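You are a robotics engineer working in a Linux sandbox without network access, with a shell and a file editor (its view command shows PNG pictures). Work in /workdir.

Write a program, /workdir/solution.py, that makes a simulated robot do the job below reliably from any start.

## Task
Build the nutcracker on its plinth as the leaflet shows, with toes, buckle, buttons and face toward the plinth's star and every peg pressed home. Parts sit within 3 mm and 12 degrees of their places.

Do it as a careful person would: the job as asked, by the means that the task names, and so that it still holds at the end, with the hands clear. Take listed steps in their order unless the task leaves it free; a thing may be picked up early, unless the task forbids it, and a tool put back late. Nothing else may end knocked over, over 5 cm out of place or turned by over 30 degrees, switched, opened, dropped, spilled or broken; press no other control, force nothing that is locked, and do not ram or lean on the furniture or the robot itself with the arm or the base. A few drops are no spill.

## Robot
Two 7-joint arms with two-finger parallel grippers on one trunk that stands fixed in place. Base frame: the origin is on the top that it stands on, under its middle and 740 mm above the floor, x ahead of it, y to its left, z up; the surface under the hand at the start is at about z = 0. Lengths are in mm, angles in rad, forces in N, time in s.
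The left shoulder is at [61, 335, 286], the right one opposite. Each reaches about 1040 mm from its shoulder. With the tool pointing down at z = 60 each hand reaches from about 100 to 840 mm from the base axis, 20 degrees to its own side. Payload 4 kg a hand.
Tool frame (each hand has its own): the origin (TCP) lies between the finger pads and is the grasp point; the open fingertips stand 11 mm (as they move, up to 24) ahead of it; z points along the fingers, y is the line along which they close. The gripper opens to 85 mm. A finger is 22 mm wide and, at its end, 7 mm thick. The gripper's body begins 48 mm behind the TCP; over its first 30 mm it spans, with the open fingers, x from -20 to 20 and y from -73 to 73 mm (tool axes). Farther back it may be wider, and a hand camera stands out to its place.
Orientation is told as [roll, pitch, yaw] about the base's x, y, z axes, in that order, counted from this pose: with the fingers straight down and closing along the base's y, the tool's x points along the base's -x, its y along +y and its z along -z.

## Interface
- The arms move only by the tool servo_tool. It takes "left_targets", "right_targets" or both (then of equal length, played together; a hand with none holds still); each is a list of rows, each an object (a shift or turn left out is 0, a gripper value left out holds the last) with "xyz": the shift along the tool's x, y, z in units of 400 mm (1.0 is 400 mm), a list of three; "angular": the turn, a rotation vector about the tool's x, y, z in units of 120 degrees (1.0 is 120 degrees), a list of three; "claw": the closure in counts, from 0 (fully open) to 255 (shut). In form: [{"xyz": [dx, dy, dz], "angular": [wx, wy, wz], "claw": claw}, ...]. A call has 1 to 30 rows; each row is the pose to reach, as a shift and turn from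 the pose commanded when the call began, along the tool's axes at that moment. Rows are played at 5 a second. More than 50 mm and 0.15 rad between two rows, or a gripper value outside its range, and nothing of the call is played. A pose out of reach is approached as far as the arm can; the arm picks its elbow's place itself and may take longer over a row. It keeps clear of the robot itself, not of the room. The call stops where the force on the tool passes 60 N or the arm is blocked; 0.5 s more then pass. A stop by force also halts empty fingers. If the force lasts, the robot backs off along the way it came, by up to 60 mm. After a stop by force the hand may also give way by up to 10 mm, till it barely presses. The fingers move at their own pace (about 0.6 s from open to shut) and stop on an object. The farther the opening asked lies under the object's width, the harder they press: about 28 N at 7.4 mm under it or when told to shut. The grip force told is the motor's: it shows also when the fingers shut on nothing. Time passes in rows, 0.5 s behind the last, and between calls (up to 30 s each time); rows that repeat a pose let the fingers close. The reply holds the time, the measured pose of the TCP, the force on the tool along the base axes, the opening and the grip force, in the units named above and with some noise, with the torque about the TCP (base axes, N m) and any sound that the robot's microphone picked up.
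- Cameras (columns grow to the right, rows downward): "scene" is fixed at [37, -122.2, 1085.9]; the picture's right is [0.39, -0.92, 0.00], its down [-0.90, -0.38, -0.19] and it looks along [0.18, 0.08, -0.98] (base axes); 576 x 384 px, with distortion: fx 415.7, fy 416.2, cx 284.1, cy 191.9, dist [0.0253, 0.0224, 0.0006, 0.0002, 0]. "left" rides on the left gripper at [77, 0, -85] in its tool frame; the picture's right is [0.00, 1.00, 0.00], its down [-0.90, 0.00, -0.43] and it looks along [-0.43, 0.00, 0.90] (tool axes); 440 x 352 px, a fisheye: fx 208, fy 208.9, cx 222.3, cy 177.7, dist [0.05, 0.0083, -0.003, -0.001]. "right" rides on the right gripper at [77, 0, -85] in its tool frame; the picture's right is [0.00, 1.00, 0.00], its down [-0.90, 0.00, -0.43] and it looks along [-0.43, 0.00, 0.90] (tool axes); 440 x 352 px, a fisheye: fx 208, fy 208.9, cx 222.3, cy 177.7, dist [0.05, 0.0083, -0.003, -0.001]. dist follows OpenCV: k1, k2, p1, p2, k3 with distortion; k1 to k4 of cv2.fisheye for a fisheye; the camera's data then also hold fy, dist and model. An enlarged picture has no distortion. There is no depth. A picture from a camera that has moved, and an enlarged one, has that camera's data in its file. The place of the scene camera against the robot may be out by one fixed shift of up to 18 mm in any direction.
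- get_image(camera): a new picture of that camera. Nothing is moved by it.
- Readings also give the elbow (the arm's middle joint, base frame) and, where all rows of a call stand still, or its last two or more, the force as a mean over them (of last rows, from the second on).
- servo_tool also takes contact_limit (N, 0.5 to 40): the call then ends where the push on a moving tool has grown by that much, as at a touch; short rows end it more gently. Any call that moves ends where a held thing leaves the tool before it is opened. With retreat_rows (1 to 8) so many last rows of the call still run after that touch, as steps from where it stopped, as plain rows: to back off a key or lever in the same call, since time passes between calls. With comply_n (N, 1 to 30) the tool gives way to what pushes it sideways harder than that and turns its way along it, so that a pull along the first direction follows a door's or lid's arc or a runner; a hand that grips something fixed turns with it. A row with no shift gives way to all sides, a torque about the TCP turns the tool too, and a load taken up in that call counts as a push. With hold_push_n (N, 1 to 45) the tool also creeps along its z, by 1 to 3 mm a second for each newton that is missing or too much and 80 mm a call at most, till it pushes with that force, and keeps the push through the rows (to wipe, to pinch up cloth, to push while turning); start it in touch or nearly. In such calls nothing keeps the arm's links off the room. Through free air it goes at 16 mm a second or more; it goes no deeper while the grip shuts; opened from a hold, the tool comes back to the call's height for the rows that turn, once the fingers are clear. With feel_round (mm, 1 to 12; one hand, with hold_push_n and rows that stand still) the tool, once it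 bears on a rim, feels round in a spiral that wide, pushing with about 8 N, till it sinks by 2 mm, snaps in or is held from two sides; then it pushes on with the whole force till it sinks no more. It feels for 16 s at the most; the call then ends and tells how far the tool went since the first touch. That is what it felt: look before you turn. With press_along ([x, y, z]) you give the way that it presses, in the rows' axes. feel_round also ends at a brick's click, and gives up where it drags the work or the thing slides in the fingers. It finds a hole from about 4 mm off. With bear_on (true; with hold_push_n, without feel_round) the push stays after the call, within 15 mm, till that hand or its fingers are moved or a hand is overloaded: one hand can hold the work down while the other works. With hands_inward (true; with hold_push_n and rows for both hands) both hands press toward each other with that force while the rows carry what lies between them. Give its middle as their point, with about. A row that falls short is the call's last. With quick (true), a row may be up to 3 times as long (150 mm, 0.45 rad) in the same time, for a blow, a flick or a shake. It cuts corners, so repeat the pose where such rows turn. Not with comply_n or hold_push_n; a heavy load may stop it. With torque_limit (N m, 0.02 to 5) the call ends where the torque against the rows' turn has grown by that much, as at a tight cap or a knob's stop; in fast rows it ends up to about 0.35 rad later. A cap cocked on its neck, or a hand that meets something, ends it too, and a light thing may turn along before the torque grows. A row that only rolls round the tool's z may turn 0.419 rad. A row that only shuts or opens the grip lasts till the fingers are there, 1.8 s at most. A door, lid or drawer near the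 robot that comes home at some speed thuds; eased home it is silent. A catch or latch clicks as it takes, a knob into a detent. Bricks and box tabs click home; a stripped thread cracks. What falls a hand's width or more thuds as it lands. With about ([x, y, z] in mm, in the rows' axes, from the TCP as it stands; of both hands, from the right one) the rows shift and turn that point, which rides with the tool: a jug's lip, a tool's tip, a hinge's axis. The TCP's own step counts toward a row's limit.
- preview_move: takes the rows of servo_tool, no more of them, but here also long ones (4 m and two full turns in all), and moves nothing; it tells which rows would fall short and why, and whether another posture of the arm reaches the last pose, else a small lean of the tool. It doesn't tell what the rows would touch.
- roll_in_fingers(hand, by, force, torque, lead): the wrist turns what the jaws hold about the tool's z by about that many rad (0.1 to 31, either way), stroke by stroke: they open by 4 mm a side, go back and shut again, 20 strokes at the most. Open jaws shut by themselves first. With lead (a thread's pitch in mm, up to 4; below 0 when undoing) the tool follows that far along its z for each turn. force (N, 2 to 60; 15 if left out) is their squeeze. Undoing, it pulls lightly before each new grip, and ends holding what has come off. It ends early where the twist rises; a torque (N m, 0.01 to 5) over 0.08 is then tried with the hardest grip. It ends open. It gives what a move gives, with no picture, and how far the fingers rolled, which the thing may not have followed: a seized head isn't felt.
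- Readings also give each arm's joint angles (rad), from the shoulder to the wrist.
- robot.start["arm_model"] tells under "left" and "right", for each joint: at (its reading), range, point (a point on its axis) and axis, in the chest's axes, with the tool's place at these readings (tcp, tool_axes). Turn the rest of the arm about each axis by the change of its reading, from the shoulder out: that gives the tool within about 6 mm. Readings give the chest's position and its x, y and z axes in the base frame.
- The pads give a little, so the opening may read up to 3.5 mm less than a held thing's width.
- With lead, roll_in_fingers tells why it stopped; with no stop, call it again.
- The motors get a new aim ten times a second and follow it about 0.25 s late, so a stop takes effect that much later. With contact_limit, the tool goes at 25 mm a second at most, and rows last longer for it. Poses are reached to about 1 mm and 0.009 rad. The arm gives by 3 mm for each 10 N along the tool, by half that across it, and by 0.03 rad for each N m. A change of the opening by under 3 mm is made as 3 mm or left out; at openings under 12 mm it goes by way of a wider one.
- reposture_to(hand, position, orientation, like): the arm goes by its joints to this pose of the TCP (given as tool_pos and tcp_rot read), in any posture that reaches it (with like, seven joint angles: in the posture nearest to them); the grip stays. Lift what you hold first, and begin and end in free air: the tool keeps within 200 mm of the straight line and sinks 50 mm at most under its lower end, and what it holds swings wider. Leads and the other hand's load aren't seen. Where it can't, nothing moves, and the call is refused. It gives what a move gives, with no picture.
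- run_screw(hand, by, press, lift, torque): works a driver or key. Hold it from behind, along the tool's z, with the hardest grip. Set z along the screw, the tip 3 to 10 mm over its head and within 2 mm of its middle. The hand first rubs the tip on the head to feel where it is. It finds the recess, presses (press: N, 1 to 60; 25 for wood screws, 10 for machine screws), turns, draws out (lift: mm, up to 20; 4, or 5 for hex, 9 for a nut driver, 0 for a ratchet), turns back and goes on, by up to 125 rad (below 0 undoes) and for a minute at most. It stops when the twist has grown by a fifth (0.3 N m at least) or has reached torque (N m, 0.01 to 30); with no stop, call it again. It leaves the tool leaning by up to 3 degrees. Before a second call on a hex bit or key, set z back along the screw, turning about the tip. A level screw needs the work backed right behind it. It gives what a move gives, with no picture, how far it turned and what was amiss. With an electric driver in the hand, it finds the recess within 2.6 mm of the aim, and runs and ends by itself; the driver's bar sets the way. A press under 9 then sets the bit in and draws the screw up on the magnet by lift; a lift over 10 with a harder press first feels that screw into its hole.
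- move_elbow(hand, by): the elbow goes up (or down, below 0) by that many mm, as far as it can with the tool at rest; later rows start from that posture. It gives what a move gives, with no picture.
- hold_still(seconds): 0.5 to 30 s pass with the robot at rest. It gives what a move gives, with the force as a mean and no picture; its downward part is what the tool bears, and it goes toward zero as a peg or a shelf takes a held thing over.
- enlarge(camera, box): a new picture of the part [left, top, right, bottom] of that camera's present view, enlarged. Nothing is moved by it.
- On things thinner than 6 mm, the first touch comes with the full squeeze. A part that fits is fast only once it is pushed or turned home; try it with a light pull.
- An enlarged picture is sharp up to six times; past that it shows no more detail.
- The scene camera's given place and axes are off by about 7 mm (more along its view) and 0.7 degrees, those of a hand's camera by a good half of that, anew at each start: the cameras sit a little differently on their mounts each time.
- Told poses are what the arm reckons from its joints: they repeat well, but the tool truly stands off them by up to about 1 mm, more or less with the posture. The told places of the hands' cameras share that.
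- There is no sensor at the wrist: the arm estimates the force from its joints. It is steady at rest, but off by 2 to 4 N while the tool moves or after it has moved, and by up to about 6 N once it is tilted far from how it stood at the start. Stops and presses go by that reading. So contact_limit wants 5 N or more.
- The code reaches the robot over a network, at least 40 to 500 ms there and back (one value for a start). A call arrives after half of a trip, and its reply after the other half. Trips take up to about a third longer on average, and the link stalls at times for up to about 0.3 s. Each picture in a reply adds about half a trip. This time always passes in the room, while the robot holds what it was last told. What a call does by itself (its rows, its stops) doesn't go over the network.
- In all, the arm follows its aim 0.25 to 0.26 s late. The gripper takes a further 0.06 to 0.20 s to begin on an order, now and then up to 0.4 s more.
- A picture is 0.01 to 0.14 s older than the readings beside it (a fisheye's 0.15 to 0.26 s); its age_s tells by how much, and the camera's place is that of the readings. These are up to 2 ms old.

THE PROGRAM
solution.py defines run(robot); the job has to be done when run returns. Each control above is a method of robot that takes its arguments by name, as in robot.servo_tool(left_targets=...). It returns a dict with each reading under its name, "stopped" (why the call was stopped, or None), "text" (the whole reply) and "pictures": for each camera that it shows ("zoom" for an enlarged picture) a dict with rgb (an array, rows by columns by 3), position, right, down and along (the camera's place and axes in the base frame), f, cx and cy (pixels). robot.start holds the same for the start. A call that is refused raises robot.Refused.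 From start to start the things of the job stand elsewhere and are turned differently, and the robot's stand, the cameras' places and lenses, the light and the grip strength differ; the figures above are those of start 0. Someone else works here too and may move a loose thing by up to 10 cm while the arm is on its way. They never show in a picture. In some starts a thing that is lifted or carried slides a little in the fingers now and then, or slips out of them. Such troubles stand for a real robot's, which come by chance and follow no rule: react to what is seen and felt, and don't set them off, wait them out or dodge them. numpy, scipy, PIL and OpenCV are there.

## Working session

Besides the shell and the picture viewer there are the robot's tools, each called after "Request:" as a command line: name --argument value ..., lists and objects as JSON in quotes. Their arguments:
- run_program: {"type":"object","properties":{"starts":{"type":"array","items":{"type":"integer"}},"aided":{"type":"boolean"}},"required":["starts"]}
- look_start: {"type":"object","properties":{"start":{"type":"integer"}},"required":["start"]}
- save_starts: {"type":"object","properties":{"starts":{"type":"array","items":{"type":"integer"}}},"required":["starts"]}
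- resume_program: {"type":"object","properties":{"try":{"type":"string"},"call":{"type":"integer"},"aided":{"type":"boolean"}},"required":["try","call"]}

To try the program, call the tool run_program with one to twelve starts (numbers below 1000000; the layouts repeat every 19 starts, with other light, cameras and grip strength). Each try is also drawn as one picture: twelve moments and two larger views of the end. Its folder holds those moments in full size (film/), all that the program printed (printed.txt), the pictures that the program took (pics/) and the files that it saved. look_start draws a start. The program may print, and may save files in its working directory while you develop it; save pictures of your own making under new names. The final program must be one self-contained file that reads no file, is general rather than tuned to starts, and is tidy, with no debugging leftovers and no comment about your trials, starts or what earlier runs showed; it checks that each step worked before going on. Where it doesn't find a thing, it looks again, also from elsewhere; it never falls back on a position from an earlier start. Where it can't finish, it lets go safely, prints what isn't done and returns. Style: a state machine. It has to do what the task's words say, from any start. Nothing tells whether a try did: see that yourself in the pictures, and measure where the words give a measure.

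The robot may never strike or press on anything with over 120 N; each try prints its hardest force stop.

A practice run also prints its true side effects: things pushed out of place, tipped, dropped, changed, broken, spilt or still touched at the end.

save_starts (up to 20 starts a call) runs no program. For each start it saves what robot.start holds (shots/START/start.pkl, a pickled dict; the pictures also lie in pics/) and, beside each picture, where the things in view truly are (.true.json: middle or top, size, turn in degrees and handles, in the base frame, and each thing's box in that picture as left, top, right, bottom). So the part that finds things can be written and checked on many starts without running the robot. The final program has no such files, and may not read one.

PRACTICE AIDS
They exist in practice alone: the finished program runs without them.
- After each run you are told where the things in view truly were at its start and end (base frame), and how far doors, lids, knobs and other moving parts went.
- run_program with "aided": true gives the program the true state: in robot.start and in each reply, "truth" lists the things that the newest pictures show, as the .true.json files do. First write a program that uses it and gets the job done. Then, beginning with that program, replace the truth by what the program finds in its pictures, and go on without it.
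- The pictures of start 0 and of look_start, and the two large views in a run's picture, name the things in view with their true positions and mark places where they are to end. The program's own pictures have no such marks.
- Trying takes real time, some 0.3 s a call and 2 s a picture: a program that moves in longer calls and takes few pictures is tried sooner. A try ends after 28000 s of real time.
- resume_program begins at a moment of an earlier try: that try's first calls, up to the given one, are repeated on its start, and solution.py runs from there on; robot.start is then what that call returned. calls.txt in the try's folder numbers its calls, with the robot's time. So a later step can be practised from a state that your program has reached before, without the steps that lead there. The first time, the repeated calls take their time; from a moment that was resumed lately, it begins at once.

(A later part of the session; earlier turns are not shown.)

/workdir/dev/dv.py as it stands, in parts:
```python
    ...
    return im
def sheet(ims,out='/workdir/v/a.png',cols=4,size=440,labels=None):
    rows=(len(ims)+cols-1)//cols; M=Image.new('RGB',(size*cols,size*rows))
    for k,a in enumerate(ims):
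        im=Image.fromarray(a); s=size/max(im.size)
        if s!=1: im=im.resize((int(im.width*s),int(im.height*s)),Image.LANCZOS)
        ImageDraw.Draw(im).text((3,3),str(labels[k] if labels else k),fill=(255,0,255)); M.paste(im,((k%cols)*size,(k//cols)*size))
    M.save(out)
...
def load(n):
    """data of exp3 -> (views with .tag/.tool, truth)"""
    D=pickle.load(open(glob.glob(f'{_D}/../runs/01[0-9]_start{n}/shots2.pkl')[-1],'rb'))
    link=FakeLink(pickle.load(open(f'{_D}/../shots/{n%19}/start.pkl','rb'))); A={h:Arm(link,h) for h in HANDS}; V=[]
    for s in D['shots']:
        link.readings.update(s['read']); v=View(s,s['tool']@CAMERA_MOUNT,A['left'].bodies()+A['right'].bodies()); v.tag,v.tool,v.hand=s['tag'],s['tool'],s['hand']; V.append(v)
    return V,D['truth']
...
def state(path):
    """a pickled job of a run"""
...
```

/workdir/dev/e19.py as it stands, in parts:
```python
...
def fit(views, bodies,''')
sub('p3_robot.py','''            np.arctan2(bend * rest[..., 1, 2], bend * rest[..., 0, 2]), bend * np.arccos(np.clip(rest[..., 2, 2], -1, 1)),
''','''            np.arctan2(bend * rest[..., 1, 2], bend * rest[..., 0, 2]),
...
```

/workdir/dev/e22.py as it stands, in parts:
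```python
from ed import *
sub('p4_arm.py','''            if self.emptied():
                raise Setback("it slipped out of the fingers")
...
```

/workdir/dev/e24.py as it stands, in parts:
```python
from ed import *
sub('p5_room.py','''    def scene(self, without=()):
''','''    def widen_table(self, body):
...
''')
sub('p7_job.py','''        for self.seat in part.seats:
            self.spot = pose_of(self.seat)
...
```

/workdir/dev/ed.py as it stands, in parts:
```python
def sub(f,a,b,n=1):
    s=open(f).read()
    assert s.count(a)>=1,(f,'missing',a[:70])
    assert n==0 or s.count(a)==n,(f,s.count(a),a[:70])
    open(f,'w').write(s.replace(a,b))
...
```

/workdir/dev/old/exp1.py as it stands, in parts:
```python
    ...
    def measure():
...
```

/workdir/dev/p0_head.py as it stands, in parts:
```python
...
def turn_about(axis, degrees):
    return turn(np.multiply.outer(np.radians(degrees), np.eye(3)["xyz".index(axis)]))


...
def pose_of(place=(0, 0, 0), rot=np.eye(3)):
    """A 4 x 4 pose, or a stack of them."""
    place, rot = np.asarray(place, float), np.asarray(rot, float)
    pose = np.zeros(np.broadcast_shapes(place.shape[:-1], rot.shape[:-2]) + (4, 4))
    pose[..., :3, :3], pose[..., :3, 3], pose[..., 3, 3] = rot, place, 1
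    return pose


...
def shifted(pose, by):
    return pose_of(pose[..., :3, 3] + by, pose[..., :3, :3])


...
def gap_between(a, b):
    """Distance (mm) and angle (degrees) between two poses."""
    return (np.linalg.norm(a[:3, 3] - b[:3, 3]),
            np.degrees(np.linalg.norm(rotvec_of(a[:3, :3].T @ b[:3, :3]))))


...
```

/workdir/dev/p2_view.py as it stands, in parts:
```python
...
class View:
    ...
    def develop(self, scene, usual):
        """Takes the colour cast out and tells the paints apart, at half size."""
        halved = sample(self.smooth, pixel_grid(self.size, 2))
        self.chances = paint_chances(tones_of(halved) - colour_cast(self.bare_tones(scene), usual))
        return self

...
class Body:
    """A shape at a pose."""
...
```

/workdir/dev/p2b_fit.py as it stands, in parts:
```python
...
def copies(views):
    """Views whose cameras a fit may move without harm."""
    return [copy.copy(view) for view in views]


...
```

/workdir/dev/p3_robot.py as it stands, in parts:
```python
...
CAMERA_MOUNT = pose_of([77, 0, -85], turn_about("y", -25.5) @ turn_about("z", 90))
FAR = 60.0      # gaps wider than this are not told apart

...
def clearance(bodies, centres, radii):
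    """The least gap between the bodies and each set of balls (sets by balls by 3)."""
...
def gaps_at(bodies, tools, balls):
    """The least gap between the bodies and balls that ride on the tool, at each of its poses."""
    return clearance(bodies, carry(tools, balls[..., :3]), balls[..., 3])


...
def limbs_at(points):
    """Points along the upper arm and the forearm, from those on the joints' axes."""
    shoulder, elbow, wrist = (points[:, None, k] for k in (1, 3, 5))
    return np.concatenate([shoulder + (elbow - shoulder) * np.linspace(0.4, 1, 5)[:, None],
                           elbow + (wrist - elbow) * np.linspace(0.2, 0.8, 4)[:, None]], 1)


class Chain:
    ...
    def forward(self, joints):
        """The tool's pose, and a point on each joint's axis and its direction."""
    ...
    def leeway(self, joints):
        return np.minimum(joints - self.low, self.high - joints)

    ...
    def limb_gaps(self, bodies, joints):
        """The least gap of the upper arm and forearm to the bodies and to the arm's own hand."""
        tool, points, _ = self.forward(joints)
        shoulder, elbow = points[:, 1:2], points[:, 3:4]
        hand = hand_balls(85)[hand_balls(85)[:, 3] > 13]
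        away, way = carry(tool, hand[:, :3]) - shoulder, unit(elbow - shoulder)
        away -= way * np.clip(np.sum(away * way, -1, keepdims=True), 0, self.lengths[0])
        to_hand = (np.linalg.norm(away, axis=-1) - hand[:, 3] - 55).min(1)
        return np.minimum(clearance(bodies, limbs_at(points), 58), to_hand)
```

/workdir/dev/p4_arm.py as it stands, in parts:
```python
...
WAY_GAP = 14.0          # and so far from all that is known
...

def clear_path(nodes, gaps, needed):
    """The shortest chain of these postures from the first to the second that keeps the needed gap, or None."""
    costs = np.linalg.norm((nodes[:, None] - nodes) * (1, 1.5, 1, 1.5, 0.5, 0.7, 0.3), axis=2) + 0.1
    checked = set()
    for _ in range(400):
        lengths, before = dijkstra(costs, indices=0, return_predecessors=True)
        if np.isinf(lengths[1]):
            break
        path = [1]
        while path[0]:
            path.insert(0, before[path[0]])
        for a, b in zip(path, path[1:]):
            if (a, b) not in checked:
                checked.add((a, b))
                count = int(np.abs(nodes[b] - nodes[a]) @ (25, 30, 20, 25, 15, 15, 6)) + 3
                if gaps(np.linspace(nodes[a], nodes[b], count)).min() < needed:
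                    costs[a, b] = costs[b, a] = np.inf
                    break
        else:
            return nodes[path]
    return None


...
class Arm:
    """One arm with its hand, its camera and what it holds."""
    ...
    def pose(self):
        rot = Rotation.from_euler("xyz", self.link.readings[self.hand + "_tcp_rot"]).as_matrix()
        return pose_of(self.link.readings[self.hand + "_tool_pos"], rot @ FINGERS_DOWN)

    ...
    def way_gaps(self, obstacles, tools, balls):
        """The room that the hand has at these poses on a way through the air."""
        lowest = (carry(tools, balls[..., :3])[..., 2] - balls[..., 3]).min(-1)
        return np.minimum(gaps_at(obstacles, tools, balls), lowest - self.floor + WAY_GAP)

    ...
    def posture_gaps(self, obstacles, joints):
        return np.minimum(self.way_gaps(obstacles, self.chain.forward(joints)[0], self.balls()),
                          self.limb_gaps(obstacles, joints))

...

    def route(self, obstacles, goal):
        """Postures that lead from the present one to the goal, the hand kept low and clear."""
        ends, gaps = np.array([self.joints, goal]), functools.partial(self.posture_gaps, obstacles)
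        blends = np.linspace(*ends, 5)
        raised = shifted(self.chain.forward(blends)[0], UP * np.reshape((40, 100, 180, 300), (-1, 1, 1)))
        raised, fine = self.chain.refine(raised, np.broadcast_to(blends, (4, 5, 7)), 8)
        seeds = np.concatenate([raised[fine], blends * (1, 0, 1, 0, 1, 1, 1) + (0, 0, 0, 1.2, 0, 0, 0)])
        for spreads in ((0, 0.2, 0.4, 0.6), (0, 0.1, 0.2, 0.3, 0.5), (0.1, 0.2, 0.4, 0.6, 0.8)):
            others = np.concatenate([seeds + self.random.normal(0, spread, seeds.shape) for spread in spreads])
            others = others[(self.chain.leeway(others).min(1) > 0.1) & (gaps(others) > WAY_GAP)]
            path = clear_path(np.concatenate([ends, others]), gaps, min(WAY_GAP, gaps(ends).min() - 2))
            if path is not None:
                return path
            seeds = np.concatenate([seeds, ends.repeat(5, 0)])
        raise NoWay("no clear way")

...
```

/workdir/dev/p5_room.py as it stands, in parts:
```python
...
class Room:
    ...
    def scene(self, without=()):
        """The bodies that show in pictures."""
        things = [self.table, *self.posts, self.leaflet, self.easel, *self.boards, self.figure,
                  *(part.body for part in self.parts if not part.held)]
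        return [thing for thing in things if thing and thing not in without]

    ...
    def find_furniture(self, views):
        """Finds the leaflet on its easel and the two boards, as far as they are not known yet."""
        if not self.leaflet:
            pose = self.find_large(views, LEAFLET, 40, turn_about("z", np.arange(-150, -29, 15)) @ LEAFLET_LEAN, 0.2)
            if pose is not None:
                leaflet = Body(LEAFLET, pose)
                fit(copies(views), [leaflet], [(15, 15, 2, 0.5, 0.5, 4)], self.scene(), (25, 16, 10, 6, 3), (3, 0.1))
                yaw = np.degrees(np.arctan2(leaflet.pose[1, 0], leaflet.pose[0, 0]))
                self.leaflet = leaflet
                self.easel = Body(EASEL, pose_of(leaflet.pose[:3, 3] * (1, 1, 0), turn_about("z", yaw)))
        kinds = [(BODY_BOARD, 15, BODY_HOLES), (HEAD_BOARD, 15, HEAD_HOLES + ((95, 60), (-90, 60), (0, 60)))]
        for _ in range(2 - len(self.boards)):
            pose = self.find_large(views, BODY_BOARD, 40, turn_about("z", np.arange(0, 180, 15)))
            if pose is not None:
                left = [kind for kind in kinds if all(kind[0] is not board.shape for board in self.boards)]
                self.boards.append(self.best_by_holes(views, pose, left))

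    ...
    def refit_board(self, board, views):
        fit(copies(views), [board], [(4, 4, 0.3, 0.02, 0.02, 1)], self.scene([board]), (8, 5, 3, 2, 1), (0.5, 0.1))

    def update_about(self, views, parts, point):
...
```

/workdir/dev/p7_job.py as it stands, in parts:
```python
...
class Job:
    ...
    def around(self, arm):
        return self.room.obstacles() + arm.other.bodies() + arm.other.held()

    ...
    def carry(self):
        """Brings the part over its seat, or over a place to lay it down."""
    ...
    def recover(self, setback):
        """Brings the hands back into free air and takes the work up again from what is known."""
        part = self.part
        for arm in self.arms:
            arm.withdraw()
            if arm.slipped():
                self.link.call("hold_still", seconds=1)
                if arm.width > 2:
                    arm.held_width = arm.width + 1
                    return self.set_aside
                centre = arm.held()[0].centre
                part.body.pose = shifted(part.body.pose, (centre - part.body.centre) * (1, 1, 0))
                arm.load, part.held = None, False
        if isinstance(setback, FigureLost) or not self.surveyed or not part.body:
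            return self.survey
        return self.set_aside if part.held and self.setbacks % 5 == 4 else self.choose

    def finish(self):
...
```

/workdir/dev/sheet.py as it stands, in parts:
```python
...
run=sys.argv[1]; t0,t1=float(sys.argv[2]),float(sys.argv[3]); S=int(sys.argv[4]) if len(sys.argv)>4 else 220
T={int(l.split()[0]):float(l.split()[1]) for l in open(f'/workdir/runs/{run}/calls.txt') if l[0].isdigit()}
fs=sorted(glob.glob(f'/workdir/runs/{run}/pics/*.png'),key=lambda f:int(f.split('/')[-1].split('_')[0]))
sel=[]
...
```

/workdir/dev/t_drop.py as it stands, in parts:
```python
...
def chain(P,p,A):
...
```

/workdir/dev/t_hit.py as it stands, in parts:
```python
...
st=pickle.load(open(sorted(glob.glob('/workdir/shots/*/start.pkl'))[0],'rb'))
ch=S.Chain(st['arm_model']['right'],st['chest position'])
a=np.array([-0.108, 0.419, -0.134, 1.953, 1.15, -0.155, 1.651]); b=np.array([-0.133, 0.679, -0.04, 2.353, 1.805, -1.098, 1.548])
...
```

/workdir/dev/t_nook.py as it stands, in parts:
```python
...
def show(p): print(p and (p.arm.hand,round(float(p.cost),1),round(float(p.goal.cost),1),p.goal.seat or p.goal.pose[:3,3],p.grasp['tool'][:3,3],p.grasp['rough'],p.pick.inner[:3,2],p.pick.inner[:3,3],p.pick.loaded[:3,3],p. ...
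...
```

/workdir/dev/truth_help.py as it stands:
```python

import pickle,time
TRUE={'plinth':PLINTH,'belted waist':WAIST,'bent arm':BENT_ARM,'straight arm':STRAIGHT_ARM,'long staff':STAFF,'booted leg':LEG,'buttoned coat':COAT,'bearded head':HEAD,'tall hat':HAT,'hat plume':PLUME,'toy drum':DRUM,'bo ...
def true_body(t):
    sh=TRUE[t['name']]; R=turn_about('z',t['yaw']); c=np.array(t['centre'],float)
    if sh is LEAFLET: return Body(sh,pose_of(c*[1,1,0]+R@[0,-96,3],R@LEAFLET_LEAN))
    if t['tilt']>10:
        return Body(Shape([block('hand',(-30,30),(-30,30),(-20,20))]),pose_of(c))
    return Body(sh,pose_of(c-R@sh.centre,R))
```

Request:
resume_program --try "044_start117" --call 784

```text
start 117: the program ran to its end; ended at 1447 s after 2 calls; force stops 1, the hardest at 60 N; side effects: nutcracker plume is still touched; picture: runs/051_start117/film.png
truly, at the start (base frame, mm): plinth middle [400.0, -69.0, 12.0], turned -144.0 degrees; belted waist middle [299.0, 190.0, 28.0], turned -14.0 degrees; bent arm middle [425.0, -233.0, 54.0], turned -87.0 degrees; straight arm middle [442.0, -299.0, 49.0], turned -87.0 degrees; long staff middle [448.0, -405.0, 96.0], turned -87.0 degrees; booted leg middle [301.0, 339.0, 46.0], turned -85.0 degrees; booted leg middle [306.0, 279.0, 46.0], turned -85.0 degrees; buttoned coat middle [429.0, 185.0, 34.0], turned -85.0 degrees; bearded head middle [442.0, 63.0, 17.0], turned 2.0 degrees; tall hat middle [210.0, -183.0, 20.0], turned 179.0 degrees; hat plume middle [245.0, -368.0, 8.0], turned 154.0 degrees; toy drum middle [168.0, -336.0, 18.0], turned -100.0 degrees; nutcracker leaflet middle [616.0, -46.0, 133.0], turned -90.0 degrees; head board middle [383.0, -314.0, 37.0], turned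 -87.0 degrees; body board middle [374.0, 250.0, 8.0], turned -85.0 degrees
truly, at the end (base frame, mm): plinth middle [400.0, -69.0, 12.0], turned -144.0 degrees; belted waist middle [407.0, -79.0, 99.0], turned -143.0 degrees; bent arm middle [425.0, -49.0, 141.0], turned -143.0 degrees; straight arm middle [382.0, -99.0, 136.0], turned -143.0 degrees; long staff middle [448.0, -406.0, 96.0], turned -87.0 degrees; booted leg middle [394.0, -82.0, 55.0], turned -144.0 degrees; booted leg middle [415.0, -66.0, 55.0], turned -144.0 degrees; buttoned coat middle [407.0, -79.0, 131.0], turned -143.0 degrees; bearded head middle [407.0, -79.0, 175.0], turned -142.0 degrees; tall hat middle [407.0, -79.0, 216.0], turned -174.0 degrees; hat plume middle [60.0, -267.0, 22.0], turned -20.0 degrees; toy drum middle [352.0, -77.0, 32.0], turned 43.0 degrees; head board middle [383.0, -314.0, 37.0], turned -87.0 degrees
None None [1.0, 1.105, -0.473, 2.14, 0.307, 1.079, 2.656] [65.5, -248.0, 39.5] [-0.004, 1.049, 1.304] 14.8 [-0.8, -1.4, 2.5]
```

Request:
resume_program --try "044_start117" --call 795

```text
start 117: the program ran to its end; ended at 1472 s after 2 calls; force stops 0; side effects: nutcracker plume is still touched; picture: runs/052_start117/film.png
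truly, at the start (base frame, mm): plinth middle [400.0, -69.0, 12.0], turned -144.0 degrees; belted waist middle [299.0, 190.0, 28.0], turned -14.0 degrees; bent arm middle [425.0, -233.0, 54.0], turned -87.0 degrees; straight arm middle [442.0, -299.0, 49.0], turned -87.0 degrees; long staff middle [448.0, -405.0, 96.0], turned -87.0 degrees; booted leg middle [301.0, 339.0, 46.0], turned -85.0 degrees; booted leg middle [306.0, 279.0, 46.0], turned -85.0 degrees; buttoned coat middle [429.0, 185.0, 34.0], turned -85.0 degrees; bearded head middle [442.0, 63.0, 17.0], turned 2.0 degrees; tall hat middle [210.0, -183.0, 20.0], turned 179.0 degrees; hat plume middle [245.0, -368.0, 8.0], turned 154.0 degrees; toy drum middle [168.0, -336.0, 18.0], turned -100.0 degrees; nutcracker leaflet middle [616.0, -46.0, 133.0], turned -90.0 degrees; head board middle [383.0, -314.0, 37.0], turned -87.0 degrees; body board middle [374.0, 250.0, 8.0], turned -85.0 degrees
truly, at the end (base frame, mm): plinth middle [400.0, -69.0, 12.0], turned -144.0 degrees; belted waist middle [407.0, -79.0, 99.0], turned -143.0 degrees; bent arm middle [425.0, -49.0, 141.0], turned -143.0 degrees; straight arm middle [382.0, -99.0, 136.0], turned -143.0 degrees; long staff middle [448.0, -406.0, 96.0], turned -87.0 degrees; booted leg middle [394.0, -82.0, 55.0], turned -144.0 degrees; booted leg middle [415.0, -66.0, 55.0], turned -144.0 degrees; buttoned coat middle [407.0, -79.0, 131.0], turned -143.0 degrees; bearded head middle [407.0, -79.0, 175.0], turned -142.0 degrees; hat plume middle [148.0, -180.0, 182.0], turned 121.0 degrees; toy drum middle [352.0, -77.0, 32.0], turned 43.0 degrees; head board middle [383.0, -314.0, 37.0], turned -87.0 degrees
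None None [1.241, 0.775, 0.113, 1.763, 0.047, 1.705, -0.377] [158.0, -156.3, 189.0] [0.757, -0.904, -2.766] 14.8 [-0.5, -2.9, 3.9]
```

Request:
resume_program --try "044_start117" --call 835

```text
start 117: the program ran to its end; ended at 1547 s after 2 calls; force stops 0; side effects: nutcracker plume is still touched; picture: runs/053_start117/film.png
truly, at the start (base frame, mm): plinth middle [400.0, -69.0, 12.0], turned -144.0 degrees; belted waist middle [299.0, 190.0, 28.0], turned -14.0 degrees; bent arm middle [425.0, -233.0, 54.0], turned -87.0 degrees; straight arm middle [442.0, -299.0, 49.0], turned -87.0 degrees; long staff middle [448.0, -405.0, 96.0], turned -87.0 degrees; booted leg middle [301.0, 339.0, 46.0], turned -85.0 degrees; booted leg middle [306.0, 279.0, 46.0], turned -85.0 degrees; buttoned coat middle [429.0, 185.0, 34.0], turned -85.0 degrees; bearded head middle [442.0, 63.0, 17.0], turned 2.0 degrees; tall hat middle [210.0, -183.0, 20.0], turned 179.0 degrees; hat plume middle [245.0, -368.0, 8.0], turned 154.0 degrees; toy drum middle [168.0, -336.0, 18.0], turned -100.0 degrees; nutcracker leaflet middle [616.0, -46.0, 133.0], turned -90.0 degrees; head board middle [383.0, -314.0, 37.0], turned -87.0 degrees; body board middle [374.0, 250.0, 8.0], turned -85.0 degrees
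truly, at the end (base frame, mm): plinth middle [400.0, -69.0, 12.0], turned -144.0 degrees; belted waist middle [407.0, -79.0, 99.0], turned -143.0 degrees; bent arm middle [425.0, -49.0, 141.0], turned -143.0 degrees; straight arm middle [382.0, -99.0, 136.0], turned -143.0 degrees; long staff middle [448.0, -406.0, 96.0], turned -87.0 degrees; booted leg middle [394.0, -82.0, 55.0], turned -144.0 degrees; booted leg middle [415.0, -66.0, 55.0], turned -144.0 degrees; buttoned coat middle [407.0, -79.0, 131.0], turned -143.0 degrees; bearded head middle [407.0, -79.0, 175.0], turned -142.0 degrees; tall hat middle [407.0, -79.0, 216.0], turned -174.0 degrees; hat plume middle [378.0, -446.0, 291.0], turned 90.0 degrees; toy drum middle [352.0, -77.0, 32.0], turned 43.0 degrees; body board middle [374.0, 250.0, 8.0], turned -85.0 degrees; nutcracker leaflet middle [616.0, -46.0, 133.0], turned -90.0 degrees; head board middle [383.0, -314.0, 37.0], turned -87.0 degrees
None None [-0.649, 0.248, 0.021, 1.628, -0.333, 1.52, 1.164] [382.7, -454.1, 315.6] [-0.37, 0.184, -2.742] 14.8 [-0.4, -0.6, -1.0]
```

```bash
cd /workdir/dev; grep -n "ARM_BASE\|POLE\|EASEL" p1b_parts.py
```

```text
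105:EASEL = Shape([block("white", (-210, 210), (0, 190), (0, 3)),
108:EASEL_NOOKS = ((-170, 70, 20), (170, 70, 20))       # where a part can roll under the leaflet
122:POLE = Shape([loft("hand", (0, 52), (105, 52), sides=12), block("hand", (-128, 82), (-30, 30), (80, 108)),
126:ARM_BASE = Shape([loft("hand", (0, 46), (40, 48), (345, 52), sides=16)],
```

Request:
resume_program --try "044_start117" --call 836

```text
start 117: the program ran to its end; ended at 1551 s after 2 calls; force stops 0; side effects: nutcracker plume is still touched; picture: runs/054_start117/film.png
truly, at the start (base frame, mm): plinth middle [400.0, -69.0, 12.0], turned -144.0 degrees; belted waist middle [299.0, 190.0, 28.0], turned -14.0 degrees; bent arm middle [425.0, -233.0, 54.0], turned -87.0 degrees; straight arm middle [442.0, -299.0, 49.0], turned -87.0 degrees; long staff middle [448.0, -405.0, 96.0], turned -87.0 degrees; booted leg middle [301.0, 339.0, 46.0], turned -85.0 degrees; booted leg middle [306.0, 279.0, 46.0], turned -85.0 degrees; buttoned coat middle [429.0, 185.0, 34.0], turned -85.0 degrees; bearded head middle [442.0, 63.0, 17.0], turned 2.0 degrees; tall hat middle [210.0, -183.0, 20.0], turned 179.0 degrees; hat plume middle [245.0, -368.0, 8.0], turned 154.0 degrees; toy drum middle [168.0, -336.0, 18.0], turned -100.0 degrees; nutcracker leaflet middle [616.0, -46.0, 133.0], turned -90.0 degrees; head board middle [383.0, -314.0, 37.0], turned -87.0 degrees; body board middle [374.0, 250.0, 8.0], turned -85.0 degrees
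truly, at the end (base frame, mm): plinth middle [400.0, -69.0, 12.0], turned -144.0 degrees; belted waist middle [407.0, -79.0, 99.0], turned -143.0 degrees; bent arm middle [425.0, -49.0, 141.0], turned -143.0 degrees; straight arm middle [382.0, -99.0, 136.0], turned -143.0 degrees; long staff middle [448.0, -406.0, 96.0], turned -87.0 degrees; booted leg middle [394.0, -82.0, 55.0], turned -144.0 degrees; booted leg middle [415.0, -66.0, 55.0], turned -144.0 degrees; buttoned coat middle [407.0, -79.0, 131.0], turned -143.0 degrees; bearded head middle [407.0, -79.0, 175.0], turned -142.0 degrees; tall hat middle [407.0, -79.0, 216.0], turned -174.0 degrees; hat plume middle [567.0, -335.0, 162.0], turned 16.0 degrees; toy drum middle [352.0, -77.0, 32.0], turned 43.0 degrees; body board middle [374.0, 250.0, 8.0], turned -85.0 degrees; head board middle [383.0, -314.0, 37.0], turned -87.0 degrees; nutcracker leaflet middle [616.0, -46.0, 133.0], turned -90.0 degrees
None None [-0.447, 0.766, -0.002, 1.428, -0.71, 1.342, 0.178] [570.3, -354.6, 179.7] [-0.684, -0.333, 2.683] 14.8 [-0.5, -0.6, -0.6]
```

```bash
cd /workdir/dev; cat > t_when.py <<'E'
import sys,glob,json,numpy as np,cv2
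run='044_start117'
T={int(l.split()[0]):float(l.split()[1]) for l in open(f'/workdir/runs/{run}/calls.txt') if l[0].isdigit()}
E=[int(l.split()[0]) for l in open(f'/workdir/runs/{run}/calls.txt') if 'enlarge' in l]
fs=[f for f in sorted(glob.glob(f'/workdir/runs/{run}/pics/*.png'),key=lambda f:int(f.split('/')[-1].split('_')[0])) if 'zoom' in f]
F=dict(zip(E,fs)); ims=[]
from dv import HEAD_BOARD,STAFF,pose_of,turn_about,carry
c,h,_=HEAD_BOARD.bulks[0]
P=carry(pose_of((383,-314,0),turn_about('z',-87)),np.array([(sx*h[0],sy*h[1],15) for sx,sy in((1,1),(1,-1),(-1,-1),(-1,1),(1,1))]))
P=np.concatenate([np.linspace(a,b,20) for a,b in zip(P,P[1:])]+[np.linspace((448,-405,15),(448,-405,189),20)])
for n in map(int,sys.argv[1:]):
    im=cv2.resize(cv2.imread(F[n]),(440,440)); j=json.load(open(F[n][:-3]+'json')); s=440/cv2.imread(F[n]).shape[1]
    d=P-j['position']; z=d@j['along']; u=np.c_[d@j['right']/z*j['f']+j['cx'],d@j['down']/z*j['f']+j['cy']]*s
    for p,zz in zip(u,z):
        if zz>0 and abs(p).max()<2000: cv2.circle(im,(int(p[0]),int(p[1])),2,(255,0,255),-1)
    cv2.putText(im,f'#{n} {T[n]:.0f}s',(4,16),0,.55,(0,0,255),2); ims.append(im)
while len(ims)%4: ims.append(0*ims[0])
cv2.imwrite('/workdir/v/a.png',np.vstack([np.hstack(ims[k:k+4]) for k in range(0,len(ims),4)]))
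E
python3 t_when.py 656 682 705 725 730 811 821 824
```

```text
(no output)
```

View /workdir/v/a.png

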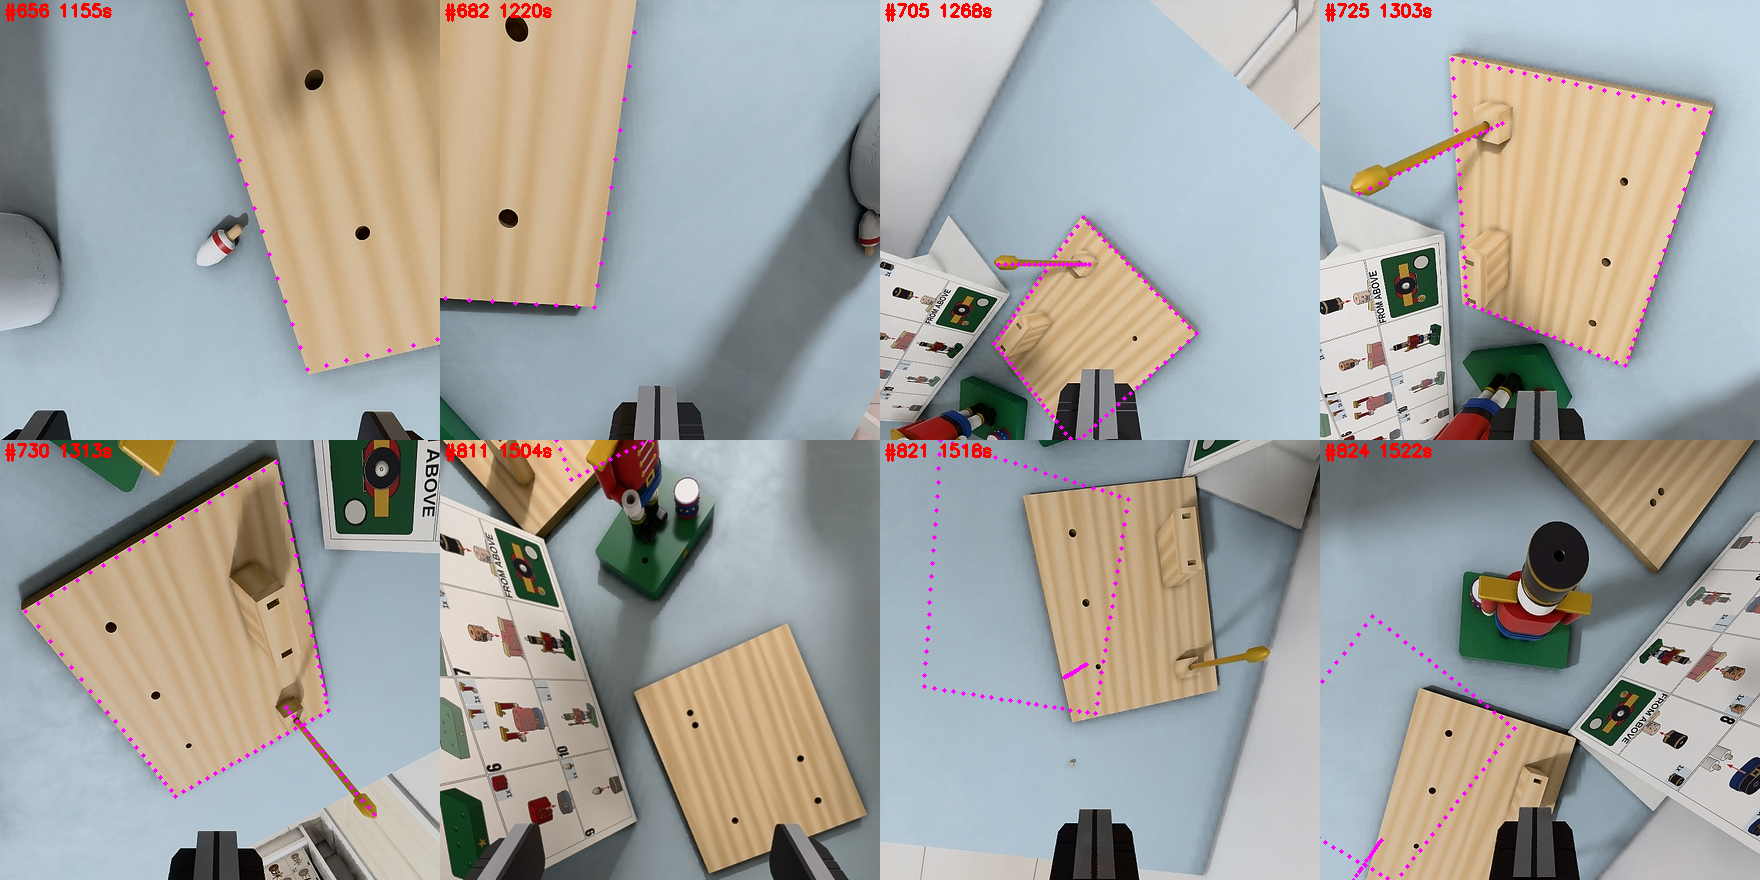

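```bash
cd /workdir/dev; cat p2b_fit.py; sed -n 95,128p p1b_parts.py; ls ../runs/*/stock*.pkl | wc -l; ls ../runs/03[5-6]*/stock*.pkl | tr '\n' ' '; cat ed.py; df -h /workdir | tail -1
```

```text
def find_edges(view, pixels, normals, paints, reach):
    """Along each edge point's normal, the three offsets that look most like its edge, and how much."""
    steps = np.arange(-reach - 2, reach + 3.0)
    line = pixels[:, None] + normals[:, None] * steps[:, None]
    along = (normals[:, ::-1] * [1, -1])[:, None]
    before, middle, after = (sample(view.smooth, line + along * k) for k in (-1.5, 0, 1.5))
    colour = (before + middle + after) / 3
    across = np.linalg.norm(colour[:, 2:] - colour[:, :-2], axis=2) / 2
    lengthwise = np.linalg.norm(after - before, axis=2)[:, 1:-1] / 3
    level = np.linalg.norm(colour[:, 1:-1], axis=2) + 40
    trust = across ** 2 / (across ** 2 + (0.025 * level) ** 2) * (across > 1.5 * lengthwise)
    known = paints < PAINT["hand"]
    change = 0
    for side, sign in enumerate((-1, 1)):
        here, there = (view.chance_at(line[:, 1:-1] + way * 3.5 * normals[:, None],
                                      np.minimum(paints[:, side, None], PAINT["hand"])) for way in (sign, -sign))
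        change = change + (here - there) * (known[:, side] / np.maximum(known.sum(1), 1))[:, None]
    trust *= np.clip(0.25 + 1.3 * change, 0.02, 1)
    left, mid, right = across[:, :-2], across[:, 1:-1], across[:, 2:]
    weight = ((mid > left) & (mid >= right)) * trust[:, 1:-1]
    offset = steps[2:-2] + np.clip(0.5 * (left - right) / np.minimum(left - 2 * mid + right, -1e-9), -0.5, 0.5)
    best = np.argsort(-weight, 1)[:, :3]
    return np.take_along_axis(offset, best, 1), np.take_along_axis(weight, best, 1)


def copies(views):
    """Views whose cameras a fit may move without harm."""
    return [copy.copy(view) for view in views]


def fit(views, bodies, slack, fixed=(), reaches=(4, 2, 1, 0.6), view_slack=(0.3, 0.08), mount_slack=None):
    """Moves the bodies till their edges lie on those in the views.

    slack gives for each body how far it may be off (six values, mm and degrees, base axes). Each
    camera may be off by view_slack times its doubt, and all together, as on their mount, by mount_slack.
    Returns how many of the first body's edge points were found in each view, of how many, and the mount's twist."""
    in_radians = np.array([1, 1, 1] + [np.pi / 180] * 3)
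    cameras = [np.repeat(view_slack, 3) * view.doubt for view in views] + [np.repeat(mount_slack or (1e-4, 1e-4), 3)]
    spread = (np.array([*slack, *cameras]) * in_radians).ravel()
    total = np.zeros(len(spread))
    for reach in reaches:
        batches = []
        for (v, view), (b, body) in itertools.product(enumerate(views), enumerate(bodies)):
            others = [o for o in bodies if o is not body] + list(fixed)
            points, normals, paints = visible_edges(view, body, others, max(1.0, body.shape.radius / 45))
            if len(points):
                scale = view.f / np.linalg.norm(body.centre - view.eye)
                pixels = view.project(carry(body.pose, points))
                offsets, weights = find_edges(view, pixels, normals, paints, int(np.ceil(reach * scale)) + 1)
                batches.append((v, b, points, normals, np.sum(pixels * normals, 1)[:, None] + offsets, weights, scale))
        for sharpness in (0.7, 0.5, 0.35, 0.35):
            hessian, pull = np.diag(spread ** -2.0), -total / spread ** 2
            found = np.zeros((len(bodies), len(views), 2))
            for v, b, points, normals, goals, weights, scale in batches:
                view, body = views[v], bodies[b]
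                world = carry(body.pose, points)
                local = (world - view.eye) @ view.pose[:3, :3]
                flat = local[:, :2] / local[:, 2:]
                misses = goals - np.sum((flat * view.f + view.middle) * normals, 1)[:, None]
                width = max(reach * sharpness * scale, 0.7)
                belief = weights * np.exp(-0.5 * (misses / width) ** 2)
                weight = belief.sum(1) / (belief.sum(1) + 0.15) * np.minimum(weights.max(1) * 1.5, 1)
                miss = np.sum(belief * misses, 1) / (belief.sum(1) + 1e-12)
                slope = np.c_[normals, -np.sum(normals * flat, 1)] * (view.f / local[:, 2:])
                outward = slope @ view.pose[:3, :3].T
                of_camera = -np.c_[slope, np.cross(local, slope)]
                jacobian = np.c_[outward, np.cross(world - body.centre, outward), of_camera, of_camera]
                index = np.r_[6 * b:6 * b + 6, 6 * (len(bodies) + v):6 * (len(bodies) + v) + 6, -6:0]
                weighted = jacobian.T * (weight / (2.0 * width) ** 2)
                hessian[np.ix_(index, index)] += weighted @ jacobian
                pull[index] += weighted @ miss
                found[b, v] = np.minimum(belief.max(1) * 2.5, 1).sum(), len(points)
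            change = np.linalg.solve(hessian, pull)
            total += change
            twists = change.reshape(-1, 6)
            for body, twist in zip(bodies, twists):
                body.pose = nudged(body.pose, twist, body.centre)
            for view, twist in zip(views, twists[len(bodies):-1] + twists[-1]):
                view.pose = view.pose @ pose_of(twist[:3], turn(twist[3:]))
    return *found[0].T, total[-6:]


PLINTH_HOLES = ((-13, 12), (13, 12), (44, -22), (-41, -15))
BODY_HOLES = ((-35, -60), (-95, -60), (-80, 50), (61, 50), (79, 50))
HEAD_HOLES = ((-90, -60), (-10, -60), (70, -60))
BODY_BOARD = board_shape(BODY_HOLES)
HEAD_BOARD = board_shape(HEAD_HOLES, (((-76, -14), (48, 72), (15, 73)), ((83, 107), (48, 72), (15, 45))))
LEAFLET = Shape([block("paper", (-210, 210), (0, 4), (0, 303))],
                [bulk((-217, 217), (-8, 9), (0, 311)), bulk((-133, 133), (0, 165), (0, 311))])
LEAFLET_LEAN = turn_about("x", -29)
EASEL = Shape([block("white", (-210, 210), (0, 190), (0, 3)),
               Solid([(x, y, z) for x in (-126, 126) for y, z in ((7, 3), (180, 3), (121, 208))], "white")],
              [bulk((-212, 212), (0, 192), (0, 3))])
EASEL_NOOKS = ((-170, 70, 20), (170, 70, 20))       # where a part can roll under the leaflet
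PLINTH = Shape(plinth_solids(), [bulk((-70, 70), (-50, 50), (0, 24), 7)])
LEG = Shape(leg_solids(), [barrel(11.2, (0, 62)), barrel(4, (-10, 72)), bulk((-8, 8), (-22, 0), (0, 10), 3)])
DRUM = Shape(drum_solids(), [barrel(15.2, (0, 26)), barrel(4, (-10, 0))])
WAIST = Shape(waist_solids(), [bulk((-31, 31), (-21, 21), (0, 26), 21)])
COAT = Shape(coat_solids(), [bulk((-31, 31), (-20.5, 20.5), (0, 48), 20), bulk((-13, 13), (-4, 4), (-10, 0), 4)])
STRAIGHT_ARM = Shape(straight_arm_solids(), arm_bulks(1) + [barrel(8.4, (-54, 0), (18, 0))])
BENT_ARM = Shape(bent_arm_solids(), arm_bulks(-1) + [barrel(8.4, (-42, 0), (-18, 0)),
                                                     bulk((-27, -9), (-36, 0), (-43, -31), 9)])
HEAD = Shape(head_solids(), [barrel(18, (10, 40)), barrel(10, (0, 10)), barrel(4, (-10, 0)),
                             bulk((-7, 7), (-20, -10), (2, 31), 3)])
HAT = Shape(hat_solids(), [barrel(20.2, (0, 42)), barrel(4, (-10, 0))])
PLUME = Shape(plume_solids(), [barrel(7.6, (0, 20)), barrel(4, (-9, 27))])
STAFF = Shape(staff_solids(), [barrel(3.5, (-12, 148)), barrel(7, (148, 174))])
POLE = Shape([loft("hand", (0, 52), (105, 52), sides=12), block("hand", (-128, 82), (-30, 30), (80, 108)),
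              Solid([(x - z / 5, y, 100 + z) for x, y in outline(26, at=(-10, 0), sides=8) for z in (0, 900)], "hand")],
             [barrel(54, (0, 105)), bulk((-128, 84), (-32, 32), (78, 110)), bulk((-110, 20), (-28, 28), (100, 400)),
              bulk((-300, -40), (-28, 28), (400, 1000))])
ARM_BASE = Shape([loft("hand", (0, 46), (40, 48), (345, 52), sides=16)],
                 [barrel(48, (0, 100)), barrel(55, (100, 200)), barrel(64, (200, 345)),
                  bulk((-66, 0), (-36, 36), (0, 110), 10)])
175
../runs/035_start72/stock72.pkl ../runs/035_start73/stock80.pkl ../runs/035_start74/stock73.pkl ../runs/035_start75/stock73.pkl ../runs/035_start76/stock73.pkl ../runs/035_start77/stock73.pkl ../runs/035_start78/stock85.pkl ../runs/035_start79/stock75.pkl ../runs/035_start80/stock75.pkl ../runs/035_start81/stock79.pkl ../runs/035_start82/stock74.pkl ../runs/035_start83/stock70.pkl ../runs/036_start84/stock75.pkl ../runs/036_start85/stock71.pkl ../runs/036_start86/stock600.pkl ../runs/036_start86/stock659.pkl ../runs/036_start86/stock76.pkl ../runs/036_start87/stock79.pkl ../runs/036_start88/stock71.pkl ../runs/036_start89/stock69.pkl ../runs/036_start89/stock757.pkl ../runs/036_start90/stock77.pkl ../runs/036_start91/stock73.pkl ../runs/036_start92/stock78.pkl ../runs/036_start93/stock74.pkl ../runs/036_start94/stock72.pkl ../runs/036_start95/stock73.pkl def sub(f,a,b,n=1):
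    s=open(f).read()
    assert s.count(a)>=1,(f,'missing',a[:70])
    assert n==0 or s.count(a)==n,(f,s.count(a),a[:70])
    open(f,'w').write(s.replace(a,b))
def between(f,a,b,new):
    """replace from the start of a up to (not including) b"""
    s=open(f).read(); assert s.count(a)==1,(f,s.count(a),a); i=s.index(a); j=s.index(b,i+1) if b else len(s)
    open(f,'w').write(s[:i]+new+s[j:])
/dev/vda        252G   29G   54G  35% /
```

```bash
cd /workdir/dev; grep -n "def state" -A14 dv.py; cat > t_board.py <<'E'
from dv import *
rng=np.random.default_rng(0)
for f in sorted(glob.glob('/workdir/runs/03[56]*/stock*.pkl'))[::2]+['/workdir/runs/036_start86/stock659.pkl','/workdir/runs/036_start89/stock757.pkl']:
    job=state(f.split('runs/')[1]); room=job.room; views=job.views[:8]
    for v in views: v.develop(room.scene(),room.usual_cast)
    out=[]
    for board in room.boards:
        r=[]
        for d,a in((0,0),(20,3),(50,10),(100,20)):
            w=rng.uniform(0,6.3); b=Body(board.shape,shifted(board.pose@pose_of(rot=turn_about('z',a)),(d*np.cos(w),d*np.sin(w),0)))
            h,c,_=fit(copies(views),[b],[(4,4,0.3,0.02,0.02,1)],room.scene([board]),(8,5,3,2,1),(0.5,0.1))
            r.append(h.sum()/max(c.sum(),1))
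        out.append(np.array(r))
    print(f[14:],*out,flush=True)
E
python3 t_board.py
```

```text
45:def state(path):
46-    """a pickled job of a run"""
47-    class U(pickle.Unpickler):
48-        def persistent_load(s,i): return None if i in('robot','none') else globals()[i]
49-    job=U(open(glob.glob('/workdir/runs/'+path)[0],'rb')).load()
50-    job.planner.__dict__.setdefault('tried',[]); job.planner.__dict__.setdefault('laid',[])
51-    if 'easel' not in job.room.__dict__: L=job.room.leaflet.pose; job.room.easel=Body(EASEL,pose_of(L[:3,3]*(1,1,0),turn_about('z',np.degrees(np.arctan2(L[1,0],L[0,0])))))
52-    for v in job.views:
53-        if v: v.smooth=cv2.GaussianBlur(v.rgb.astype(np.float32),(0,0),0.8); v.develop(job.room.scene(),job.room.usual_cast)
54-    return job
55-def truth(n):
56-    import json; d=json.load(open(f'/workdir/shots/{n%19}/pics/000_scene.true.json')); return d if isinstance(d,list) else d['things']
035_start72/stock72.pkl [0.65 0.39 0.12 0.07] [0.78 0.7  0.05 0.08]
035_start74/stock73.pkl [0.72 0.39 0.12 0.05] [0.84 0.34 0.15 0.05]
035_start76/stock73.pkl [0.68 0.28 0.08 0.04] [0.77 0.65 0.07 0.02]
035_start78/stock85.pkl [0.64 0.2  0.17 0.05] [0.77 0.73 0.11 0.04]
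035_start80/stock75.pkl [0.85 0.45 0.24 0.04] [0.68 0.58 0.07 0.03]
035_start82/stock74.pkl [0.76 0.53 0.03 0.04] [0.83 0.76 0.2  0.03]
036_start84/stock75.pkl [0.78 0.44 0.12 0.05] [0.79 0.39 0.1  0.05]
036_start86/stock600.pkl [0.73 0.36 0.1  0.04] [0.86 0.49 0.09 0.04]
036_start86/stock76.pkl [0.69 0.39 0.09 0.02] [0.72 0.59 0.03 0.06]
036_start88/stock71.pkl [0.68 0.35 0.11 0.03] [0.64 0.27 0.08 0.02]
036_start89/stock757.pkl [0.87 0.44 0.18 0.06] [0.75 0.39 0.05 0.03]
036_start91/stock73.pkl [0.64 0.36 0.07 0.04] [0.79 0.76 0.14 0.04]
036_start93/stock74.pkl [0.7  0.39 0.06 0.05] [0.84 0.57 0.25 0.04]
036_start95/stock73.pkl [0.65 0.27 0.07 0.03] [0.78 0.42 0.03 0.09]
036_start86/stock659.pkl [0.72 0.41 0.16 0.05] [0.81 0.36 0.06 0.06]
036_start89/stock757.pkl [0.87 0.82 0.12 0.05] [0.75 0.53 0.03 0.04]
```

```bash
cd /workdir/dev; mkdir -p bak9; cp p*.py bak9/; python3 - <<'E'
from ed import *
sub('p4_arm.py','''def clear_path(nodes, gaps, needed):
    """The shortest chain of these postures from the first to the second that keeps the needed gap, or None."""''',
'''def clear_path(nodes, clear):
    """The shortest chain of these postures from the first to the second that is clear all along, or None."""''')
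sub('p4_arm.py','if gaps(np.linspace(nodes[a], nodes[b], count)).min() < needed:','if not clear(np.linspace(nodes[a], nodes[b], count)):')
sub('p4_arm.py','''    def route(self, obstacles, goal):
''','''    def way_check(self, obstacles, ends):
        """A test of whether postures on a way between two ends are clear.
        What is too near at an end, and nothing else, may be passed as near."""
        def gaps(bodies, joints):
            tools, points, _ = self.chain.forward(joints)
            return np.minimum(gaps_at(bodies, tools, balls), clearance(bodies, limbs_at(points), LIMB_RADIUS))

        balls = self.balls()
        near = [body for body in obstacles if gaps([body], ends).min() < WAY_GAP + 2]
        groups = [[body for body in obstacles if body not in near]] + [[body] for body in near]
        measures = [functools.partial(gaps, group) for group in groups] + [functools.partial(self.posture_gaps, [])]
        needs = [min(WAY_GAP, measure(ends).min() - 2) for measure in measures]
        return lambda joints: all(measure(joints).min() >= need for measure, need in zip(measures, needs))

    def route(self, obstacles, goal):
''')
sub('p4_arm.py','''        ends, gaps = np.array([self.joints, goal]), functools.partial(self.posture_gaps, obstacles)
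        blends = np.linspace(*ends, 5)
''','''        ends = np.array([self.joints, goal])
        blends, clear = np.linspace(*ends, 5), self.way_check(obstacles, ends)
''')
sub('p4_arm.py','''            others = others[(self.chain.leeway(others).min(1) > 0.1) & (gaps(others) > WAY_GAP)]
            path = clear_path(np.concatenate([ends, others]), gaps, min(WAY_GAP, gaps(ends).min() - 2))
''','''            free = (self.chain.leeway(others).min(1) > 0.1) & (self.posture_gaps(obstacles, others) > WAY_GAP)
            path = clear_path(np.concatenate([ends, others[free]]), clear)
''')
sub('p3_robot.py','clearance(bodies, limbs_at(points), 58)','clearance(bodies, limbs_at(points), LIMB_RADIUS)')
sub('p3_robot.py','FAR = 60.0      # gaps','LIMB_RADIUS = 58.0\nFAR = 60.0      # gaps')
sub('p5_room.py','''        """Finds the leaflet on its easel and the two boards, as far as they are not known yet."""
''','''        """Finds the leaflet on its easel and the two boards, as far as they are not known yet or have moved."""
''')
sub('p5_room.py','''        kinds = [(BODY_BOARD, 15, BODY_HOLES), (HEAD''','''        staff, moved = self.parts[-1], [board for board in self.boards if self.refit_board(board, views) < 0.5]
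        self.boards = [board for board in self.boards if board not in moved]
        staff.body = None if moved and not staff.held else staff.body
        kinds = [(BODY_BOARD, 15, BODY_HOLES), (HEAD''')
sub('p5_room.py','''        fit(copies(views), [board], [(4, 4, 0.3, 0.02, 0.02, 1)], self.scene([board]), (8, 5, 3, 2, 1), (0.5, 0.1))
''','''        """Corrects a board's pose. Returns the share of its edges that show."""
        hits, counts, _ = fit(copies(views), [board], [(4, 4, 0.3, 0.02, 0.02, 1)], self.scene([board]),
                              (8, 5, 3, 2, 1), (0.5, 0.1))
        return (hits.sum() + 1) / (counts.sum() + 1)
''')
sub('p7_job.py','''        return self.set_aside if part.held and self.setbacks % 5 == 4 else self.choose
''','''        return self.choose if self.setbacks % 5 != 4 else self.set_aside if part.held else self.survey
''')
E
cat > t_route.py <<'E'
from dv import *
import types
def old_route(self,obstacles,goal):
    wc=self.way_check
    def way_check(obs,ends):
        need=min(WAY_GAP,self.posture_gaps(obs,ends).min()-2)
        return lambda j:self.posture_gaps(obs,j).min()>=need
    self.way_check=way_check
    try: return self.route(obstacles,goal)
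    finally: del self.way_check
def least(arm,obs,path):
    J=np.concatenate([np.linspace(a,b,60) for a,b in zip(path,path[1:])]); return arm.posture_gaps(obs,J).min()
stats=collections.Counter(); t0=time.time()
fs=sorted(glob.glob('/workdir/runs/036_start*/state*_choose.pkl')+glob.glob('/workdir/runs/048_start*/state*.pkl')+glob.glob('/workdir/runs/035_start*/state*_verify.pkl'))
for f in fs[int(sys.argv[1])::int(sys.argv[2])]:
    job=state(f.split('runs/')[1]); room=job.room
    for arm in job.arms:
        if gap_between(arm.pose,arm.parked[0])[0]<5 or arm.way_gaps([],arm.pose[None],arm.balls())[0]<12: continue
        obs=job.around(arm); real=[o for o in obs if o not in room.walls]; r=[]
        for fn in (old_route,Arm.route):
            try: p=fn(arm,obs,arm.parked[1]); r.append((len(p),round(least(arm,real,p))))
            except NoWay: r.append(None)
        e=arm.posture_gaps(obs,np.array([arm.joints,arm.parked[1]]))
        stats[tuple(x is None for x in r)]+=1
        if r[0]!=r[1] and (None in r or min(r[0][1],r[1][1])<12): print(f[14:],arm.hand,e,r,flush=True)
print(stats,time.time()-t0)
E
(python3 t_route.py 0 2 & python3 t_route.py 1 2; wait) 2>&1 | tail -50
cat > /workdir/solution.py <<'E'
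def run(robot):
    s = robot.start
    print(s.get("stopped"), s.get("heard"), s.get("right_tool_pos"), s.get("right_tcp_rot"), s.get("right_grip_width"), s.get("right_force"))
    robot.get_image(camera="right")
E
```

```text
035_start73/state357_verify.pkl right [ 41.23 -65.71] [(2, 1), (3, 38)]
035_start73/state702_verify.pkl right [ 23.24 -65.71] [(2, 4), (3, 19)]
035_start81/state439_verify.pkl left [45.59 47.47] [(4, 15), None]
036_start92/state367_choose.pkl right [ 43.59 -55.71] [(3, -16), (3, 16)]
036_start92/state726_choose.pkl right [ 23.15 -55.71] [(2, 8), (3, 21)]
Counter({(False, False): 303, (False, True): 1}) 35.4883189201355
036_start92/state422_choose.pkl right [ 15.5  -55.71] [(2, -10), (3, 16)]
036_start93/state204_choose.pkl left [24.67 37.18] [(4, 23), None]
Counter({(False, False): 305, (True, True): 1, (False, True): 1}) 65.1298017501831
```

Request:
resume_program --try "044_start117" --call 760

```text
start 117: the program ran to its end; ended at 1387 s after 1 calls; force stops 1, the hardest at 60 N; side effects: nutcracker plume is still touched; picture: runs/055_start117/film.png
truly, at the start (base frame, mm): plinth middle [400.0, -69.0, 12.0], turned -144.0 degrees; belted waist middle [299.0, 190.0, 28.0], turned -14.0 degrees; bent arm middle [425.0, -233.0, 54.0], turned -87.0 degrees; straight arm middle [442.0, -299.0, 49.0], turned -87.0 degrees; long staff middle [448.0, -405.0, 96.0], turned -87.0 degrees; booted leg middle [301.0, 339.0, 46.0], turned -85.0 degrees; booted leg middle [306.0, 279.0, 46.0], turned -85.0 degrees; buttoned coat middle [429.0, 185.0, 34.0], turned -85.0 degrees; bearded head middle [442.0, 63.0, 17.0], turned 2.0 degrees; tall hat middle [210.0, -183.0, 20.0], turned 179.0 degrees; hat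 plume middle [245.0, -368.0, 8.0], turned 154.0 degrees; toy drum middle [168.0, -336.0, 18.0], turned -100.0 degrees; nutcracker leaflet middle [616.0, -46.0, 133.0], turned -90.0 degrees; head board middle [383.0, -314.0, 37.0], turned -87.0 degrees; body board middle [374.0, 250.0, 8.0], turned -85.0 degrees
truly, at the end (base frame, mm): plinth middle [400.0, -69.0, 12.0], turned -144.0 degrees; belted waist middle [407.0, -79.0, 99.0], turned -143.0 degrees; bent arm middle [425.0, -49.0, 141.0], turned -143.0 degrees; straight arm middle [382.0, -99.0, 136.0], turned -143.0 degrees; long staff middle [448.0, -406.0, 96.0], turned -87.0 degrees; booted leg middle [394.0, -82.0, 55.0], turned -144.0 degrees; booted leg middle [415.0, -66.0, 55.0], turned -144.0 degrees; buttoned coat middle [407.0, -79.0, 131.0], turned -143.0 degrees; bearded head middle [407.0, -79.0, 175.0], turned -142.0 degrees; tall hat middle [407.0, -79.0, 216.0], turned -174.0 degrees; hat plume middle [60.0, -267.0, 9.0], turned -1.0 degrees; toy drum middle [352.0, -77.0, 32.0], turned 43.0 degrees; head board middle [383.0, -314.0, 37.0], turned -87.0 degrees
stopped in row 2 (right hand): the force on the tool passed its limit at 60 N (the readings are from after the stop); the commanded pose is now the measured one None [64.0, -246.0, 33.3] [-0.005, -0.697, -1.826] 0.0 [-0.9, -0.6, 6.8]
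```

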